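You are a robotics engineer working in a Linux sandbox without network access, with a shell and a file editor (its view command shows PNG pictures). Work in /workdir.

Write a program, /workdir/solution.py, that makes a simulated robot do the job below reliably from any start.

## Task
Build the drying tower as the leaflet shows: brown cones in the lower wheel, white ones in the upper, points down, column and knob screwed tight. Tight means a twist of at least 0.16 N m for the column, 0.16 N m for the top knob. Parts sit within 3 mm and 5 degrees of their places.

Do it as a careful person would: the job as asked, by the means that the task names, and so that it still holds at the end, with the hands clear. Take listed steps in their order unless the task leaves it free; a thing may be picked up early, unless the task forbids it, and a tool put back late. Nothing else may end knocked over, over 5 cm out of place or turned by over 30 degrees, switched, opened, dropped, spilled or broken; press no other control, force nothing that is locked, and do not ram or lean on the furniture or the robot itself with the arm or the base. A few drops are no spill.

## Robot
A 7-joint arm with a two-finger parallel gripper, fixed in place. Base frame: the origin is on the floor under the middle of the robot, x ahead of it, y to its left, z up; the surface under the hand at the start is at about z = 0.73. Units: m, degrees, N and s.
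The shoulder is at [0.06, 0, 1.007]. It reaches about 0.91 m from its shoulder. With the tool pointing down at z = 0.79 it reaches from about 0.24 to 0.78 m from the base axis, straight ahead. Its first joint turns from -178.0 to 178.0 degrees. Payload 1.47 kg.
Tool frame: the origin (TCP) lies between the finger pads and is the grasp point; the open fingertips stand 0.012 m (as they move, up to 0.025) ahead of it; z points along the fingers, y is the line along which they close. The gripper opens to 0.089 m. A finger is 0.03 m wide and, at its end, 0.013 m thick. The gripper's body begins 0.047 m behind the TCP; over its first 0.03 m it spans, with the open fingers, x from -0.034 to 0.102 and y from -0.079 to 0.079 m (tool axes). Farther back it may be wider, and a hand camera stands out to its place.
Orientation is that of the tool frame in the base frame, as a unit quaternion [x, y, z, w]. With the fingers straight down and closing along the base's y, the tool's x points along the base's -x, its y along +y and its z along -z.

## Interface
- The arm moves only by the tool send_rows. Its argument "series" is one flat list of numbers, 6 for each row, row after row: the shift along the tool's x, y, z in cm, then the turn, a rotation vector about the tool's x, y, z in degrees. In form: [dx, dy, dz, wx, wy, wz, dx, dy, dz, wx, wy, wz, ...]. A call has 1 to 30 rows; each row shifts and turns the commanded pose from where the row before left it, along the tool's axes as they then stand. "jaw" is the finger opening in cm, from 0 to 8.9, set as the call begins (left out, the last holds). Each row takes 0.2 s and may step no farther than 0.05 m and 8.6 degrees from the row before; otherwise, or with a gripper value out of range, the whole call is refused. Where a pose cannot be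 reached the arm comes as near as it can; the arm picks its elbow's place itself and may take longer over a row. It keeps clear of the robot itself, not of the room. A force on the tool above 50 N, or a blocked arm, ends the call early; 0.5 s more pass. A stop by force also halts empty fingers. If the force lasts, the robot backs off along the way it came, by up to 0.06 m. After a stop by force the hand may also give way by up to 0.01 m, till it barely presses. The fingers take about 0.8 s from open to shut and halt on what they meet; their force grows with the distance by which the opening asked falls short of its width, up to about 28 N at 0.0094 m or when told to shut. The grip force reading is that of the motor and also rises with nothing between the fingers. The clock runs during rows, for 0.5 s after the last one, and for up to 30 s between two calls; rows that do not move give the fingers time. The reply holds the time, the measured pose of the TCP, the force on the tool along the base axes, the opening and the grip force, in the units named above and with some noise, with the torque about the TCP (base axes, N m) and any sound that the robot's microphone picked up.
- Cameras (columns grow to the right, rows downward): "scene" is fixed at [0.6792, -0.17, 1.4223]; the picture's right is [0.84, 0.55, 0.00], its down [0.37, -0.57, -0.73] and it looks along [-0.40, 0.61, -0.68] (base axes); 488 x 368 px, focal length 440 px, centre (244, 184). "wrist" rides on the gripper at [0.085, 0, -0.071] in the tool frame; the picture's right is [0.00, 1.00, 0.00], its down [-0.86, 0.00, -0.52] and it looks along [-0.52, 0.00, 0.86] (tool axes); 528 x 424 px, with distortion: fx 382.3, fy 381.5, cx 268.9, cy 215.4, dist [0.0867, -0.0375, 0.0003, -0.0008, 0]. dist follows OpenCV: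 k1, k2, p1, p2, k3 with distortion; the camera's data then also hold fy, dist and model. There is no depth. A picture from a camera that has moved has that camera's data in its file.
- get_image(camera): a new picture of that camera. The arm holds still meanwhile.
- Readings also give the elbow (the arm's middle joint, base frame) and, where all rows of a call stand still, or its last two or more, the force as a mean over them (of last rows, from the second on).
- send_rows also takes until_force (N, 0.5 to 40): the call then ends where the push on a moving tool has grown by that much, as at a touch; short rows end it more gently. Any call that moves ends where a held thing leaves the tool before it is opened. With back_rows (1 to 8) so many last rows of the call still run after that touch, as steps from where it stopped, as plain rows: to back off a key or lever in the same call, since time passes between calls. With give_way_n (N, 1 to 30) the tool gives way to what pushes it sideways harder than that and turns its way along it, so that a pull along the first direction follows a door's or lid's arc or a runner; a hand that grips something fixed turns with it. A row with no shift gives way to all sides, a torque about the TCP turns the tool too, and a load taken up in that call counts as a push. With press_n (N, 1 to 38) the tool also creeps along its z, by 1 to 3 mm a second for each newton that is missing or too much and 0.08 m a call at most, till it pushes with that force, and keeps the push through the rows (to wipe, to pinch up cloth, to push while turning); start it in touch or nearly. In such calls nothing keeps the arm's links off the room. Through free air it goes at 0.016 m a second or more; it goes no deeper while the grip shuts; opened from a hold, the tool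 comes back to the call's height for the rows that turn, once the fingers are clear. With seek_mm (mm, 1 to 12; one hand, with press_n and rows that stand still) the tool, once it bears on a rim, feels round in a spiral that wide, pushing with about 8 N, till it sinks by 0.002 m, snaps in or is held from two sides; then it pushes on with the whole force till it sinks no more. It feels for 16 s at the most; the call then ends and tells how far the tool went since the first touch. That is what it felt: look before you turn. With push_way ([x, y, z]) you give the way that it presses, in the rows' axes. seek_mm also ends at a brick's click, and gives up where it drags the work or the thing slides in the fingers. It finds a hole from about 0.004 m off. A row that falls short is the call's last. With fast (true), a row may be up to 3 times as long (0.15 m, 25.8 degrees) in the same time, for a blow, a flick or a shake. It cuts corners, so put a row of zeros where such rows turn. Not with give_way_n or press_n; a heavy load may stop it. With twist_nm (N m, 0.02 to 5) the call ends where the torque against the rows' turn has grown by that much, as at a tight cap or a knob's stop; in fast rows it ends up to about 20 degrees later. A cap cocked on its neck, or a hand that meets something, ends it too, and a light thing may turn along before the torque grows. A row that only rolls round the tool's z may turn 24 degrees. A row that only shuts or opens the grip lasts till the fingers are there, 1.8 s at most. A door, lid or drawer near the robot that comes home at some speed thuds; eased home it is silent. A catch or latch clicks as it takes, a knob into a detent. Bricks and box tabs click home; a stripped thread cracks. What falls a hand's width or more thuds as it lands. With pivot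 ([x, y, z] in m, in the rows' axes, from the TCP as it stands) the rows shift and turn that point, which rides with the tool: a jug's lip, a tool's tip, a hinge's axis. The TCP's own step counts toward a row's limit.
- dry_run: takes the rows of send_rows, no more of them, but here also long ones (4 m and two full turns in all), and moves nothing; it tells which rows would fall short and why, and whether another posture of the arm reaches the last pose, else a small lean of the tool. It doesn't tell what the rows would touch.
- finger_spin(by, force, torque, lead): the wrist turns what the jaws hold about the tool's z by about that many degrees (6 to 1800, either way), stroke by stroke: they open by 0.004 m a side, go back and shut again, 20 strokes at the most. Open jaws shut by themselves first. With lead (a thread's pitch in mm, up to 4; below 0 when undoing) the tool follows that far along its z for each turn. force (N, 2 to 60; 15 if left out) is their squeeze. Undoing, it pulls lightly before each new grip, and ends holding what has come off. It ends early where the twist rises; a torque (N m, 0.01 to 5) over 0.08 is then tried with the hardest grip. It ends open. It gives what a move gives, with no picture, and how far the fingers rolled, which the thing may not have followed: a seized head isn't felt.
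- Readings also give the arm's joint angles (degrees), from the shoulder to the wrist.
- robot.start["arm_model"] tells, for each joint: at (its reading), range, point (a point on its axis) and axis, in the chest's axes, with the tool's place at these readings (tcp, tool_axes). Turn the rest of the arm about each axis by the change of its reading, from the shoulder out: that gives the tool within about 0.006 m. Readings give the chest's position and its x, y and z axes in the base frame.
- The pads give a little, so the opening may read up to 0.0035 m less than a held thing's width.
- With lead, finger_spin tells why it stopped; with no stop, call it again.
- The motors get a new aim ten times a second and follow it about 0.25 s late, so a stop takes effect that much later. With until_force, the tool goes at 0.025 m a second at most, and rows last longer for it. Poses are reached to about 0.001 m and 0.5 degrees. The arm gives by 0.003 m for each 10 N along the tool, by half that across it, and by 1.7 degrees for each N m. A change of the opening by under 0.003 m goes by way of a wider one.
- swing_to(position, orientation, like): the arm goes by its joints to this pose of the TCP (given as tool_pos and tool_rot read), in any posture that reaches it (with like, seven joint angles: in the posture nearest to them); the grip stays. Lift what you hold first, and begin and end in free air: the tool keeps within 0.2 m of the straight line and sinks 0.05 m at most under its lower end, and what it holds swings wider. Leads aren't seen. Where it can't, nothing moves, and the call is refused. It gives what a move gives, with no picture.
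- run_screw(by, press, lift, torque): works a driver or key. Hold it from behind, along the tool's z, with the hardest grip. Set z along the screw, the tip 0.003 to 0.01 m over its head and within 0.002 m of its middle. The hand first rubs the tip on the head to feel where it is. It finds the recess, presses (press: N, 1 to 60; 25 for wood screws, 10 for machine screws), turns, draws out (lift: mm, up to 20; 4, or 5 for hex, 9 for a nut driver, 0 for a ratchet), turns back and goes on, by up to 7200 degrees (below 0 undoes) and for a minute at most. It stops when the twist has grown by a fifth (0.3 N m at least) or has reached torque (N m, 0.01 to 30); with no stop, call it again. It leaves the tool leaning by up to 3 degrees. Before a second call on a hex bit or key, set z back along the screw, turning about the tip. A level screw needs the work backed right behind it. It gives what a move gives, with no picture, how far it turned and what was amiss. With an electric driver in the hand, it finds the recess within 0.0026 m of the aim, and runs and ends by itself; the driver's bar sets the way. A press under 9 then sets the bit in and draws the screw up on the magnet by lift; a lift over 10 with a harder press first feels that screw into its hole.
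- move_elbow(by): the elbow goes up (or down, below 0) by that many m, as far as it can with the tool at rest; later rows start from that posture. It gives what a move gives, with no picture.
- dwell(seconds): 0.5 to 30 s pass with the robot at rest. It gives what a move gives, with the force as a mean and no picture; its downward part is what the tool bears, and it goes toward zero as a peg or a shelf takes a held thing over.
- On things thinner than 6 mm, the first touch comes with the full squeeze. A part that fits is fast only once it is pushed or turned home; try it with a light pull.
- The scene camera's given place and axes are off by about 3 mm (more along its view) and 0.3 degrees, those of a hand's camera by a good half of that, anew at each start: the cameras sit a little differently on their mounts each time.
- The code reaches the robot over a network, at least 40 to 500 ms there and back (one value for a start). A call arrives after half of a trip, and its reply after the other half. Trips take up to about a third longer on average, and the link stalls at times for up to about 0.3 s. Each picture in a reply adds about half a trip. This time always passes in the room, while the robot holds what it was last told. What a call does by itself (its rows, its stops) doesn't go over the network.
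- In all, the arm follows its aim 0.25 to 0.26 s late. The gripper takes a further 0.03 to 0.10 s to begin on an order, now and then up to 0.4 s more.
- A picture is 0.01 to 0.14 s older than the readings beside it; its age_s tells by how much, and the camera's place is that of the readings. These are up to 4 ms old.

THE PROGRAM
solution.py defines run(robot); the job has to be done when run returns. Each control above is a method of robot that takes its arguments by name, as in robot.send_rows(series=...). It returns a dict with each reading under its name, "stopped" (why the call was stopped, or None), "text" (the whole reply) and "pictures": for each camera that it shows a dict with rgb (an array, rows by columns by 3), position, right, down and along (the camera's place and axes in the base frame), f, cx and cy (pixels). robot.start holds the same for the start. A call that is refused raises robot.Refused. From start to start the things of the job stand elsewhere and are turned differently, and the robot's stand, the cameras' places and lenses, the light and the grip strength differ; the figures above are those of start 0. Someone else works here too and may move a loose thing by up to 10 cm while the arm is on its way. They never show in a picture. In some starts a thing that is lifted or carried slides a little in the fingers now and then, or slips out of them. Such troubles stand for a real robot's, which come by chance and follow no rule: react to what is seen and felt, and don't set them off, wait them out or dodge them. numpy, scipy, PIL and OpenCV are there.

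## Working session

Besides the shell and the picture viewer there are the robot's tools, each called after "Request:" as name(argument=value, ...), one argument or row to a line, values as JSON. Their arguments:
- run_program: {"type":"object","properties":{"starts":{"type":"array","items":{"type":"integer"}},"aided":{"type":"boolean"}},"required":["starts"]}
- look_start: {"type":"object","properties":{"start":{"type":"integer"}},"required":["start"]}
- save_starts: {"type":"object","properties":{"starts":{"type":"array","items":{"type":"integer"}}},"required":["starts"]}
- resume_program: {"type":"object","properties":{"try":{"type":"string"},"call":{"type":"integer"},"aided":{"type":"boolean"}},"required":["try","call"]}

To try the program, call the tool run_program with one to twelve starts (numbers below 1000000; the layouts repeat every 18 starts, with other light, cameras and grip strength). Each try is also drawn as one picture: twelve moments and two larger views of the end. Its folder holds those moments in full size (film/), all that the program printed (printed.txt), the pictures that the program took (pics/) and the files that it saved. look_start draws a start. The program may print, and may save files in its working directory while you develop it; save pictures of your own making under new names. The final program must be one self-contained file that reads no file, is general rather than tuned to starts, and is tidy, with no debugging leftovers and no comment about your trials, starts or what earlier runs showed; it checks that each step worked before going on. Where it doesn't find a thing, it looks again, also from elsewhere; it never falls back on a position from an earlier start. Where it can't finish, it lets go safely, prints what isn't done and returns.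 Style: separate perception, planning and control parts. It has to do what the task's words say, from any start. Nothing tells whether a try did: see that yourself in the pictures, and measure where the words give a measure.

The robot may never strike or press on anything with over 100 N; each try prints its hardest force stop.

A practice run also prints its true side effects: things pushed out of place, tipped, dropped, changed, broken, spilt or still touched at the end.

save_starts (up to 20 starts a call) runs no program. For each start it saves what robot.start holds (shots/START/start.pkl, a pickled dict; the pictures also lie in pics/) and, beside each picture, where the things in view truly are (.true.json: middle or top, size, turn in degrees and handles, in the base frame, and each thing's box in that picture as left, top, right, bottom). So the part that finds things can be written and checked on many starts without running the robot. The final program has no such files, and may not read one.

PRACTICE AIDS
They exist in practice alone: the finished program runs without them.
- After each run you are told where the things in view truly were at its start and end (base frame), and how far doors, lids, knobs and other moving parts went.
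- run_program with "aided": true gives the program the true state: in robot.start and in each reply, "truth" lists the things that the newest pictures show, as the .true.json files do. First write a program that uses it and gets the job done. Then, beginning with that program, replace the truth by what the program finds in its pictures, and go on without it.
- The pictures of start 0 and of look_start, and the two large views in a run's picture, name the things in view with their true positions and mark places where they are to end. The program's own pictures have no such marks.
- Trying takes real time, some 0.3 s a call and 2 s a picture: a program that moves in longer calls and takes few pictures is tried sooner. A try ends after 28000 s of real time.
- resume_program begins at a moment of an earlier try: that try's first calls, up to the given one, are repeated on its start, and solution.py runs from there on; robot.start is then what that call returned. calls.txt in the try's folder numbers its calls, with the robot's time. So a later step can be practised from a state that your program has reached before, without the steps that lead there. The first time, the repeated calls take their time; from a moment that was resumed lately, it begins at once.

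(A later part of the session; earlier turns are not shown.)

Request:
run_program(
  starts=[124,125,126,127,128,129,130,131,132,133],
  aided=true,
)

```text
start 124: the program ran to its end; ended at 1351 s after 433 calls; force stops 0; side effects: tower brown on the floor; picture: runs/043_start124/film.png
truly, at the start (base frame, m): tower foot middle [0.336, 0.023, 0.765], turned -173.0 degrees; cone wheel middle [0.411, 0.265, 0.75], turned 94.0 degrees; cone wheel middle [0.564, 0.319, 0.75], turned -7.0 degrees; brown cone middle [0.467, -0.055, 0.78], turned -88.0 degrees; brown cone middle [0.468, -0.093, 0.78], turned -88.0 degrees; brown cone middle [0.47, -0.131, 0.78], turned -88.0 degrees; brown cone middle [0.471, -0.169, 0.78], turned -88.0 degrees; brown cone middle [0.473, -0.207, 0.78], turned -88.0 degrees; white cone middle [0.512, -0.053, 0.78], turned -88.0 degrees; white cone middle [0.513, -0.091, 0.78], turned -88.0 degrees; white cone middle [0.515, -0.129, 0.78], turned -88.0 degrees; white cone middle [0.516, -0.167, 0.78], turned -88.0 degrees; white cone middle [0.518, -0.205, 0.78], turned -88.0 degrees; column middle [0.337, 0.404, 0.786], turned -106.0 degrees; top knob middle [0.585, -0.034, 0.741], turned -31.0 degrees; carrying block middle [0.492, -0.13, 0.745], turned -88.0 degrees
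truly, at the end (base frame, m): tower foot middle [0.336, 0.023, 0.765], turned -173.0 degrees; cone wheel middle [0.336, 0.023, 0.872], turned -138.0 degrees; cone wheel middle [0.336, 0.023, 0.77], turned -67.0 degrees; brown cone middle [0.297, 0.046, 0.795], turned 0.0 degrees; brown cone middle [0.302, -0.008, 0.795], turned -110.0 degrees; brown cone middle [0.382, 0.027, 0.795], turned 3.0 degrees; white cone middle [0.512, -0.053, 0.78], turned -88.0 degrees; white cone middle [0.513, -0.091, 0.78], turned -88.0 degrees; white cone middle [0.515, -0.129, 0.78], turned -88.0 degrees; white cone middle [0.516, -0.167, 0.78], turned -88.0 degrees; white cone middle [0.518, -0.205, 0.78], turned -88.0 degrees; column middle [0.336, 0.023, 0.847], turned -168.0 degrees; top knob middle [0.585, -0.034, 0.741], turned -31.0 degrees; carrying block middle [0.492, -0.13, 0.745], turned -88.0 degrees
RESULT enough

start 125: the program ran to its end; ended at 1066 s after 443 calls; force stops 0; side effects: none; picture: runs/043_start125/film.png
truly, at the start (base frame, m): tower foot middle [0.391, 0.458, 0.765], turned -128.0 degrees; cone wheel middle [0.205, 0.575, 0.75], turned 47.0 degrees; cone wheel middle [0.276, 0.745, 0.75], turned -120.0 degrees; brown cone middle [0.43, 0.275, 0.78], turned -39.0 degrees; brown cone middle [0.46, 0.251, 0.78], turned -39.0 degrees; brown cone middle [0.489, 0.227, 0.78], turned -39.0 degrees; brown cone middle [0.519, 0.204, 0.78], turned -39.0 degrees; brown cone middle [0.549, 0.18, 0.78], turned -39.0 degrees; white cone middle [0.458, 0.31, 0.78], turned -39.0 degrees; white cone middle [0.488, 0.286, 0.78], turned -39.0 degrees; white cone middle [0.517, 0.262, 0.78], turned -39.0 degrees; white cone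 middle [0.547, 0.239, 0.78], turned -39.0 degrees; white cone middle [0.577, 0.215, 0.78], turned -39.0 degrees; column middle [0.033, 0.66, 0.786], turned -79.0 degrees; top knob middle [0.43, 0.582, 0.741], turned -152.0 degrees; carrying block middle [0.503, 0.245, 0.745], turned -39.0 degrees
truly, at the end (base frame, m): tower foot middle [0.391, 0.458, 0.765], turned -128.0 degrees; cone wheel middle [0.391, 0.458, 0.872], turned 56.0 degrees; cone wheel middle [0.39, 0.458, 0.77], turned -161.0 degrees; brown cone middle [0.41, 0.48, 0.778], turned -142.0 degrees; brown cone middle [0.372, 0.366, 0.756], turned -65.0 degrees; white cone middle [0.458, 0.31, 0.78], turned -39.0 degrees; white cone middle [0.488, 0.286, 0.78], turned -39.0 degrees; white cone middle [0.517, 0.262, 0.78], turned -39.0 degrees; white cone middle [0.547, 0.239, 0.78], turned -39.0 degrees; white cone middle [0.577, 0.215, 0.78], turned -39.0 degrees; column middle [0.391, 0.458, 0.847], turned -132.0 degrees; top knob middle [0.43, 0.583, 0.741], turned -152.0 degrees; carrying block middle [0.503, 0.245, 0.745], turned -39.0 degrees; leaflet middle [0.645, 0.709, 0.863], turned -40.0 degrees
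RESULT enough

start 126: the program ran to its end; ended at 1042 s after 403 calls; force stops 0; side effects: none; picture: runs/043_start126/film.png
truly, at the start (base frame, m): tower foot middle [0.254, 0.35, 0.765], turned -80.0 degrees; cone wheel middle [0.414, 0.527, 0.75], turned -33.0 degrees; cone wheel middle [0.229, 0.634, 0.75], turned -43.0 degrees; brown cone middle [0.431, 0.297, 0.78], turned -41.0 degrees; brown cone middle [0.46, 0.272, 0.78], turned -41.0 degrees; brown cone middle [0.489, 0.248, 0.78], turned -41.0 degrees; brown cone middle [0.517, 0.223, 0.78], turned -41.0 degrees; brown cone middle [0.546, 0.198, 0.78], turned -41.0 degrees; white cone middle [0.46, 0.331, 0.78], turned -41.0 degrees; white cone middle [0.489, 0.307, 0.78], turned -41.0 degrees; white cone middle [0.518, 0.282, 0.78], turned -41.0 degrees; white cone middle [0.547, 0.257, 0.78], turned -41.0 degrees; white cone middle [0.576, 0.233, 0.78], turned -41.0 degrees; column middle [0.031, 0.634, 0.786], turned -31.0 degrees; top knob middle [0.163, 0.55, 0.741], turned -73.0 degrees; carrying block middle [0.503, 0.265, 0.745], turned -41.0 degrees
truly, at the end (base frame, m): tower foot middle [0.254, 0.35, 0.765], turned -80.0 degrees; cone wheel middle [0.254, 0.351, 0.872], turned 63.0 degrees; cone wheel middle [0.253, 0.35, 0.77], turned -81.0 degrees; brown cone middle [0.261, 0.304, 0.795], turned 24.0 degrees; brown cone middle [0.212, 0.329, 0.795], turned 28.0 degrees; brown cone middle [0.22, 0.383, 0.795], turned 60.0 degrees; white cone middle [0.46, 0.331, 0.78], turned -41.0 degrees; white cone middle [0.489, 0.307, 0.78], turned -41.0 degrees; white cone middle [0.518, 0.282, 0.78], turned -41.0 degrees; white cone middle [0.547, 0.257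, 0.78], turned -41.0 degrees; white cone middle [0.576, 0.233, 0.78], turned -41.0 degrees; column middle [0.254, 0.35, 0.847], turned -73.0 degrees; top knob middle [0.163, 0.55, 0.741], turned -73.0 degrees; carrying block middle [0.503, 0.265, 0.745], turned -41.0 degrees
RESULT enough

start 127: the program ran to its end; ended at 1233 s after 453 calls; force stops 0; side effects: none; picture: runs/043_start127/film.png
truly, at the start (base frame, m): tower foot middle [0.422, 0.397, 0.765], turned 44.0 degrees; cone wheel middle [0.186, 0.464, 0.75], turned -124.0 degrees; cone wheel middle [0.23, 0.728, 0.75], turned 163.0 degrees; brown cone middle [0.507, 0.267, 0.78], turned -22.0 degrees; brown cone middle [0.542, 0.252, 0.78], turned -22.0 degrees; brown cone middle [0.578, 0.238, 0.78], turned -22.0 degrees; brown cone middle [0.613, 0.224, 0.78], turned -22.0 degrees; brown cone middle [0.648, 0.209, 0.78], turned -22.0 degrees; white cone middle [0.524, 0.308, 0.78], turned -22.0 degrees; white cone middle [0.559, 0.294, 0.78], turned -22.0 degrees; white cone middle [0.595, 0.28, 0.78], turned -22.0 degrees; white cone middle [0.63, 0.265, 0.78], turned -22.0 degrees; white cone middle [0.665, 0.251, 0.78], turned -22.0 degrees; column middle [0.287, 0.616, 0.786], turned -71.0 degrees; top knob middle [0.329, 0.248, 0.741], turned -8.0 degrees
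truly, at the end (base frame, m): tower foot middle [0.422, 0.397, 0.765], turned 45.0 degrees; cone wheel middle [0.421, 0.396, 0.872], turned 48.0 degrees; cone wheel middle [0.422, 0.396, 0.77], turned 48.0 degrees; brown cone middle [0.418, 0.35, 0.795], turned 70.0 degrees; brown cone middle [0.465, 0.377, 0.795], turned -19.0 degrees; brown cone middle [0.375, 0.388, 0.795], turned 33.0 degrees; white cone middle [0.524, 0.308, 0.78], turned -22.0 degrees; white cone middle [0.559, 0.294, 0.78], turned -22.0 degrees; white cone middle [0.594, 0.279, 0.78], turned -22.0 degrees; white cone middle [0.63, 0.265, 0.78], turned -22.0 degrees; white cone middle [0.665, 0.251, 0.78], turned -22.0 degrees; column middle [0.422, 0.397, 0.847], turned -93.0 degrees; top knob middle [0.329, 0.248, 0.741], turned -8.0 degrees; leaflet middle [0.593, 0.594, 0.863], turned -34.0 degrees; carrying block middle [0.586, 0.259, 0.745], turned -22.0 degrees
RESULT enough

start 128: the program ran to its end; ended at 1741 s after 621 calls; force stops 0; side effects: none; picture: runs/043_start128/film.png
truly, at the start (base frame, m): tower foot middle [0.338, 0.488, 0.765], turned -110.0 degrees; cone wheel middle [0.08, 0.537, 0.75], turned -38.0 degrees; cone wheel middle [0.202, 0.658, 0.75], turned -136.0 degrees; brown cone middle [0.43, 0.36, 0.78], turned -59.0 degrees; brown cone middle [0.449, 0.328, 0.78], turned -59.0 degrees; brown cone middle [0.469, 0.295, 0.78], turned -59.0 degrees; brown cone middle [0.488, 0.263, 0.78], turned -59.0 degrees; brown cone middle [0.508, 0.23, 0.78], turned -59.0 degrees; white cone middle [0.468, 0.384, 0.78], turned -59.0 degrees; white cone middle [0.488, 0.351, 0.78], turned -59.0 degrees; white cone middle [0.507, 0.318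, 0.78], turned -59.0 degrees; white cone middle [0.527, 0.286, 0.78], turned -59.0 degrees; white cone middle [0.546, 0.253, 0.78], turned -59.0 degrees; column middle [0.015, 0.742, 0.786], turned -34.0 degrees; top knob middle [0.42, 0.607, 0.741], turned 95.0 degrees; carrying block middle [0.488, 0.307, 0.745], turned -59.0 degrees
truly, at the end (base frame, m): tower foot middle [0.338, 0.488, 0.765], turned -110.0 degrees; cone wheel middle [0.268, 0.507, 0.793], turned -84.0 degrees; cone wheel middle [0.339, 0.488, 0.77], turned -85.0 degrees; brown cone middle [0.362, 0.527, 0.795], turned -43.0 degrees; brown cone middle [0.314, 0.522, 0.796], turned 27.0 degrees; brown cone middle [0.343, 0.443, 0.795], turned -13.0 degrees; brown cone middle [0.384, 0.478, 0.795], turned -64.0 degrees; brown cone middle [0.301, 0.469, 0.796], turned 23.0 degrees; white cone middle [0.468, 0.384, 0.78], turned -59.0 degrees; white cone middle [0.488, 0.351, 0.78], turned -59.0 degrees; white cone middle [0.507, 0.318, 0.78], turned -59.0 degrees; white cone middle [0.527, 0.286, 0.78], turned -59.0 degrees; white cone middle [0.546, 0.253, 0.78], turned -59.0 degrees; column middle [0.338, 0.488, 0.847], turned -81.0 degrees; top knob middle [0.42, 0.607, 0.741], turned 95.0 degrees
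RESULT the wheel was not found

start 129: the program ran to its end; ended at 2210 s after 833 calls; force stops 0; side effects: none; picture: runs/043_start129/film.png
truly, at the start (base frame, m): tower foot middle [0.138, 0.406, 0.765], turned 21.0 degrees; cone wheel middle [-0.03, 0.572, 0.75], turned -164.0 degrees; cone wheel middle [0.217, 0.752, 0.75], turned -132.0 degrees; brown cone middle [0.379, 0.39, 0.78], turned -61.0 degrees; brown cone middle [0.397, 0.356, 0.78], turned -61.0 degrees; brown cone middle [0.416, 0.323, 0.78], turned -61.0 degrees; brown cone middle [0.434, 0.29, 0.78], turned -61.0 degrees; brown cone middle [0.452, 0.257, 0.78], turned -61.0 degrees; white cone middle [0.418, 0.411, 0.78], turned -61.0 degrees; white cone middle [0.437, 0.378, 0.78], turned -61.0 degrees; white cone middle [0.455, 0.345, 0.78], turned -61.0 degrees; white cone middle [0.474, 0.312, 0.78], turned -61.0 degrees; white cone middle [0.492, 0.278, 0.78], turned -61.0 degrees; column middle [0.09, 0.639, 0.786], turned -30.0 degrees; top knob middle [0.202, 0.593, 0.741], turned -70.0 degrees; carrying block middle [0.435, 0.334, 0.745], turned -61.0 degrees
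truly, at the end (base frame, m): tower foot middle [0.138, 0.406, 0.765], turned 21.0 degrees; cone wheel middle [0.08, 0.482, 0.79], turned -153.0 degrees; cone wheel middle [0.138, 0.405, 0.77], turned -141.0 degrees; brown cone middle [0.154, 0.362, 0.795], turned -82.0 degrees; brown cone middle [0.183, 0.408, 0.795], turned -165.0 degrees; brown cone middle [0.102, 0.377, 0.795], turned -35.0 degrees; brown cone middle [0.149, 0.45, 0.795], turned -13.0 degrees; white cone middle [0.418, 0.411, 0.78], turned -61.0 degrees; white cone middle [0.437, 0.378, 0.78], turned -61.0 degrees; white cone middle [0.455, 0.345, 0.78], turned -61.0 degrees; white cone middle [0.473, 0.311, 0.78], turned -61.0 degrees; white cone middle [0.492, 0.278, 0.78], turned -61.0 degrees; column middle [0.138, 0.406, 0.847], turned -19.0 degrees; top knob middle [0.202, 0.593, 0.741], turned -70.0 degrees; leaflet middle [0.494, 0.593, 0.863], turned -56.0 degrees; carrying block middle [0.435, 0.334, 0.745], turned -61.0 degrees
RESULT the wheel was not found

start 130: the program ran to its end; ended at 1824 s after 653 calls; force stops 0; side effects: none; picture: runs/043_start130/film.png
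truly, at the start (base frame, m): tower foot middle [0.441, 0.466, 0.765], turned 100.0 degrees; cone wheel middle [0.161, 0.589, 0.75], turned 156.0 degrees; cone wheel middle [0.349, 0.652, 0.75], turned 64.0 degrees; brown cone middle [0.53, 0.294, 0.78], turned -23.0 degrees; brown cone middle [0.565, 0.279, 0.78], turned -23.0 degrees; brown cone middle [0.6, 0.265, 0.78], turned -23.0 degrees; brown cone middle [0.635, 0.25, 0.78], turned -23.0 degrees; brown cone middle [0.67, 0.235, 0.78], turned -23.0 degrees; white cone middle [0.547, 0.336, 0.78], turned -23.0 degrees; white cone middle [0.582, 0.321, 0.78], turned -23.0 degrees; white cone middle [0.617, 0.306, 0.78], turned -23.0 degrees; white cone middle [0.652, 0.292, 0.78], turned -23.0 degrees; white cone middle [0.687, 0.277, 0.78], turned -23.0 degrees; column middle [0.147, 0.732, 0.786], turned -46.0 degrees; top knob middle [0.271, 0.533, 0.741], turned 119.0 degrees; carrying block middle [0.608, 0.286, 0.745], turned -23.0 degrees
truly, at the end (base frame, m): tower foot middle [0.441, 0.466, 0.765], turned 100.0 degrees; cone wheel middle [0.428, 0.639, 0.79], turned -125.0 degrees; cone wheel middle [0.441, 0.466, 0.77], turned 56.0 degrees; brown cone middle [0.443, 0.419, 0.795], turned 26.0 degrees; brown cone middle [0.41, 0.503, 0.795], turned 50.0 degrees; brown cone middle [0.398, 0.449, 0.795], turned 15.0 degrees; brown cone middle [0.485, 0.454, 0.795], turned -11.0 degrees; brown cone middle [0.466, 0.504, 0.795], turned 81.0 degrees; white cone middle [0.547, 0.336, 0.78], turned -23.0 degrees; white cone middle [0.582, 0.321, 0.78], turned -23.0 degrees; white cone middle [0.617, 0.306, 0.78], turned -23.0 degrees; white cone middle [0.652, 0.292, 0.78], turned -23.0 degrees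; white cone middle [0.687, 0.277, 0.78], turned -23.0 degrees; column middle [0.441, 0.466, 0.847], turned -79.0 degrees; top knob middle [0.271, 0.533, 0.741], turned 119.0 degrees
RESULT the wheel was not found

start 131: the program ran to its end; ended at 1520 s after 483 calls; force stops 0; side effects: none; picture: runs/043_start131/film.png
truly, at the start (base frame, m): tower foot middle [0.284, 0.549, 0.765], turned -69.0 degrees; cone wheel middle [0.063, 0.5, 0.75], turned 110.0 degrees; cone wheel middle [0.117, 0.7, 0.75], turned 29.0 degrees; brown cone middle [0.335, 0.327, 0.78], turned -16.0 degrees; brown cone middle [0.372, 0.316, 0.78], turned -16.0 degrees; brown cone middle [0.408, 0.306, 0.78], turned -16.0 degrees; brown cone middle [0.445, 0.295, 0.78], turned -16.0 degrees; brown cone middle [0.481, 0.284, 0.78], turned -16.0 degrees; white cone middle [0.348, 0.37, 0.78], turned -16.0 degrees; white cone middle [0.385, 0.36, 0.78], turned -16.0 degrees; white cone middle [0.421, 0.349, 0.78], turned -16.0 degrees; white cone middle [0.458, 0.338, 0.78], turned -16.0 degrees; white cone middle [0.494, 0.328, 0.78], turned -16.0 degrees; column middle [-0.117, 0.651, 0.786], turned -61.0 degrees; top knob middle [-0.046, 0.728, 0.741], turned 102.0 degrees
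truly, at the end (base frame, m): tower foot middle [0.285, 0.549, 0.765], turned -70.0 degrees; cone wheel middle [0.284, 0.549, 0.872], turned 68.0 degrees; cone wheel middle [0.285, 0.549, 0.77], turned -4.0 degrees; brown cone middle [0.331, 0.546, 0.795], turned -64.0 degrees; brown cone middle [0.297, 0.505, 0.795], turned 22.0 degrees; brown cone middle [0.244, 0.524, 0.795], turned 32.0 degrees; white cone middle [0.348, 0.37, 0.78], turned -16.0 degrees; white cone middle [0.385, 0.36, 0.78], turned -16.0 degrees; white cone middle [0.421, 0.349, 0.78], turned -16.0 degrees; white cone middle [0.457, 0.338, 0.78], turned -16.0 degrees; white cone middle [0.494, 0.327, 0.78], turned -16.0 degrees; column middle [0.285, 0.549, 0.847], turned -97.0 degrees; top knob middle [-0.046, 0.728, 0.741], turned 102.0 degrees; leaflet middle [0.449, 0.735, 0.863], turned -53.0 degrees; carrying block middle [0.415, 0.327, 0.745], turned -16.0 degrees
RESULT enough

start 132: the program ran to its end; ended at 995 s after 419 calls; force stops 0; side effects: none; picture: runs/043_start132/film.png
truly, at the start (base frame, m): tower foot middle [0.386, 0.357, 0.765], turned 91.0 degrees; cone wheel middle [0.169, 0.493, 0.75], turned 136.0 degrees; cone wheel middle [0.3, 0.781, 0.75], turned 171.0 degrees; brown cone middle [0.591, 0.346, 0.78], turned -74.0 degrees; brown cone middle [0.601, 0.31, 0.78], turned -74.0 degrees; brown cone middle [0.612, 0.273, 0.78], turned -74.0 degrees; brown cone middle [0.622, 0.237, 0.78], turned -74.0 degrees; brown cone middle [0.632, 0.2, 0.78], turned -74.0 degrees; white cone middle [0.634, 0.359, 0.78], turned -74.0 degrees; white cone middle [0.645, 0.322, 0.78], turned -74.0 degrees; white cone middle [0.655, 0.286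, 0.78], turned -74.0 degrees; white cone middle [0.665, 0.249, 0.78], turned -74.0 degrees; white cone middle [0.676, 0.213, 0.78], turned -74.0 degrees; column middle [0.089, 0.586, 0.786], turned -15.0 degrees; top knob middle [0.436, 0.521, 0.741], turned -65.0 degrees; carrying block middle [0.633, 0.279, 0.745], turned -74.0 degrees
truly, at the end (base frame, m): tower foot middle [0.386, 0.357, 0.765], turned 91.0 degrees; cone wheel middle [0.386, 0.357, 0.872], turned -99.0 degrees; cone wheel middle [0.386, 0.357, 0.77], turned 116.0 degrees; brown cone middle [0.501, 0.301, 0.735], turned -19.0 degrees; brown cone middle [0.341, 0.351, 0.795], turned -50.0 degrees; white cone middle [0.634, 0.359, 0.78], turned -74.0 degrees; white cone middle [0.644, 0.322, 0.78], turned -74.0 degrees; white cone middle [0.654, 0.285, 0.78], turned -74.0 degrees; column middle [0.386, 0.357, 0.847], turned -34.0 degrees; top knob middle [0.436, 0.521, 0.741], turned -65.0 degrees; carrying block middle [0.633, 0.279, 0.745], turned -74.0 degrees; leaflet middle [0.67, 0.566, 0.863], turned -39.0 degrees
RESULT enough

start 133: the program ran to its end; ended at 1143 s after 429 calls; force stops 0; side effects: none; picture: runs/043_start133/film.png
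truly, at the start (base frame, m): tower foot middle [0.203, 0.311, 0.765], turned -74.0 degrees; cone wheel middle [0.079, 0.577, 0.75], turned -126.0 degrees; cone wheel middle [0.186, 0.679, 0.75], turned -133.0 degrees; brown cone middle [0.349, 0.417, 0.78], turned -22.0 degrees; brown cone middle [0.384, 0.403, 0.78], turned -22.0 degrees; brown cone middle [0.419, 0.389, 0.78], turned -22.0 degrees; brown cone middle [0.455, 0.375, 0.78], turned -22.0 degrees; brown cone middle [0.49, 0.361, 0.78], turned -22.0 degrees; white cone middle [0.365, 0.459, 0.78], turned -22.0 degrees; white cone middle [0.4, 0.445, 0.78], turned -22.0 degrees; white cone middle [0.436, 0.431, 0.78], turned -22.0 degrees; white cone middle [0.471, 0.417, 0.78], turned -22.0 degrees; white cone middle [0.506, 0.403, 0.78], turned -22.0 degrees; column middle [-0.086, 0.641, 0.786], turned -67.0 degrees; top knob middle [0.115, 0.43, 0.741], turned 38.0 degrees; carrying block middle [0.427, 0.41, 0.745], turned -22.0 degrees
truly, at the end (base frame, m): tower foot middle [0.203, 0.311, 0.765], turned -74.0 degrees; cone wheel middle [0.203, 0.312, 0.872], turned -80.0 degrees; cone wheel middle [0.203, 0.311, 0.77], turned 137.0 degrees; brown cone middle [0.212, 0.266, 0.795], turned 26.0 degrees; brown cone middle [0.163, 0.289, 0.795], turned 38.0 degrees; brown cone middle [0.249, 0.305, 0.795], turned -71.0 degrees; brown cone middle [0.176, 0.296, 0.778], turned 9.0 degrees; brown cone middle [0.227, 0.31, 0.779], turned -169.0 degrees; white cone middle [0.365, 0.459, 0.78], turned -22.0 degrees; white cone middle [0.4, 0.445, 0.78], turned -22.0 degrees; white cone middle [0.436, 0.431, 0.78], turned -22.0 degrees; white cone middle [0.471, 0.417, 0.78], turned -22.0 degrees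; white cone middle [0.506, 0.403, 0.78], turned -22.0 degrees; column middle [0.203, 0.311, 0.847], turned -68.0 degrees; top knob middle [0.115, 0.43, 0.741], turned 38.0 degrees; carrying block middle [0.427, 0.41, 0.745], turned -22.0 degrees
RESULT enough
```

```bash
cd /workdir && cat tmp/t0.py; for d in runs/043_*; do echo "== ${d: -3} $(grep -E "DROP|LANDED|SETBACK|push" $d/dev.log | grep -vE "deliberate|enough" | sed -E 's/.*DROP step ([0-9]).*tower /| s\1 d=/; s/ *LANDED//; s/\(\[-?[01], -?[01], 40\], 0\)//; s/.*SETBACK/ !/; s/.* push .*/ push/; s/[][,()]//g' | tr '\n' ' ' | tr -s ' ')"; done | cut -c1-330; python - <<'E'
import glob
from PIL import Image, ImageDraw
S=Image.new('RGB',(1500,376))
for i,s in enumerate((128,129,130)):
    im=Image.open(sorted(glob.glob(f'/workdir/runs/043_start{s}/film/*.png'))[-2]).convert('RGB').resize((500,376)); S.paste(im,(500*i,0))
S.save('/workdir/tmp/m.png')
E
```

```text
exec(open('/workdir/tmp/t1.py').read())
import pickle
SH={s.name:s for s in(FOOT,WHEEL,COLUMN,KNOB,BROWN,WHITE,BLOCK)}
def up(p): return p and Pose(np.array(p[0]),Rotation.from_quat(p[1]))
def ub(b): return b and Body(SH[b[0]],up(b[1]))
class Look:
    def __init__(s,l,f):
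        s.__dict__.update(l); s.f=f; s.tool=up(l['tool']); s.held=ub(l['held']); s.loose=[ub(b) for b in l['loose']]
        s.tower=l['tower'] and Tower(np.array(l['tower'][0]),l['tower'][1],l['tower'][2])
    def view(s): return View(load(s.f[:-4]),np.array(s.mount),s.tool,s.opening)
    @property
    def bodies(s): return (s.tower.bodies if s.tower else [])+s.loose
def looks(run):
    L=pickle.load(open(f'/workdir/runs/{run}/looks.pkl','rb')); fs=sorted(glob.glob(f'/workdir/runs/{run}/pics/*_wrist.png'),key=lambda f:int(f.split('/')[-1].split('_')[0]))[1:]
    assert len(L)==len(fs),(len(L),len(fs))
    return [Look(l,f) for l,f in zip(L,fs)]
== 124  ! the wheel is not where it was | s0 d=0.026 74 242 20 0 55 43 32 12 ! the wheel cannot reach its place ! the part slipped in the fingers | s7 d=0.025 92 116 20 180 flip wheel0.39@21 z20 lean 180 | s7 d=0.089 36 117 26 6 
== 125 | s0 d=0.025 -185 117 20 0 -17 56 53 38 ! the tower is not where it was | s7 d=0.053 -192 161 20 180 flip wheel0.63@77 z20 lean 180 | s7 d=0.092 115 -42 26 6 
== 126 | s0 d=0.051 161 177 20 0 2 72 31 11 | s7 d=0.126 99 94 20 0 | s7 d=0.094 75 168 14 180 flip wheel0.58@63 z20 lean 180 ! the fingers did not close on the wheel's rim flip wheel0.58@61 z20 lean 180 
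== 127 | s0 d=0.075 -235 68 20 0 -62 52 30 10 | s7 d=0.054 -172 57 20 180 flip wheel0.49@67 z20 lean 180 | s7 d=0.090 -164 86 14 180 flip wheel0.52@68 z20 lean 180 ! the fingers did not close on the wheel's rim flip wheel0.51@65 z20 lean 180 
== 128 | s0 d=0.129 -258 49 20 0 -80 101 20 0 | s7 d=0.088 -70 19 63 64 ! the wheel was not found ! the wheel was not found ! the wheel was not found ! the wheel was not found ! the wheel was not found 
== 129  ! the part slipped in the fingers ! the part slipped in the fingers ! the fingers met something on their way to the wheel | s7 d=0.100 -57 76 60 90 ! the wheel was not found ! the wheel was not found ! the wheel was not found ! the wheel was not found ! the wheel was not found 
== 130 | s0 d=0.051 -280 122 20 0 -35 68 31 10 ! the part slipped in the fingers ! a move was stopped: stopped in row 1: the held thing left the tool; the commanded pose is now the measured one | s7 d=0.050 -13 172 60 90 ! the wheel was not found ! the wheel was not found ! the wheel was not found ! the wheel was not found ! the
== 131 | s0 d=0.050 -222 -49 20 0 -64 59 29 9 | s7 d=0.026 -193 -18 14 180 flip wheel0.53@87 z20 lean 180 ! the fingers did not close on the wheel's rim flip wheel0.53@84 z20 lean 180 | s7 d=0.052 -173 26 14 180 flip wheel0.58@85 z20 lean 180 ! the fingers did not close on the wheel's rim flip wheel0.58@83 z20 lean 180 ! the fin
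== 132 | s0 d=0.052 -217 136 20 0 -21 73 31 11 | s7 d=0.025 -115 219 17 180 flip wheel0.61@70 z20 lean 180 | s7 d=0.102 -92 79 26 6 
== 133 | s0 d=0.125 -124 266 20 0 7 129 26 6 | s7 d=0.052 -13 221 14 180 flip wheel0.55@76 z20 lean 180 ! the fingers did not close on the wheel's rim flip wheel0.55@74 z20 lean 180 | s7 d=0.089 7 125 26 6 
```

View /workdir/tmp/m.png

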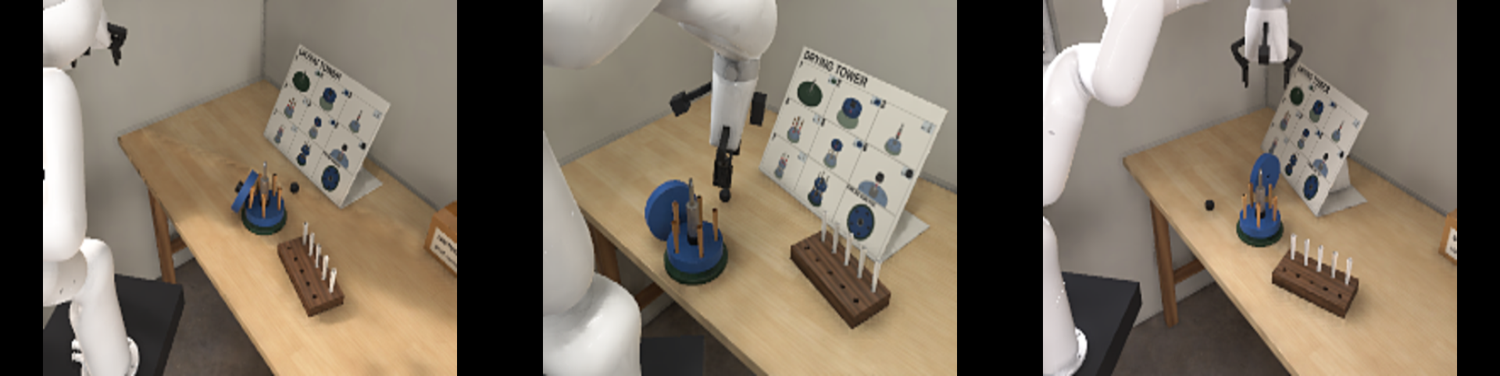

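```bash
cd /workdir && ls && wc -l src/*.py && cat build.sh && ls dev
```

```text
__pycache__
build.sh
dev
dev.log
pics
runs
shots
solution.py
src
start0
tmp
   347 src/p1_kit.py
   190 src/p2_see.py
   645 src/p3_map.py
   635 src/p4_plan.py
   130 src/p5_arm.py
   501 src/p6_job.py
  2448 total
#!/bin/bash
cd /workdir; cat src/p[1-9]*.py "$@" > solution.py; python -c "import ast;ast.parse(open('/workdir/solution.py').read())"
around.py
base.py
candidate_038.py
debug.py
drops.py
ed.py
ends.py
exp1.py
exp2.py
exp3.py
exp4.py
exp5.py
fallback_033.py
fallback_039.py
flips.py
main_data.py
moves.py
short.sh
spy.py
src_039
state213.py
surveys.py
verify.py
wdrops.py
```

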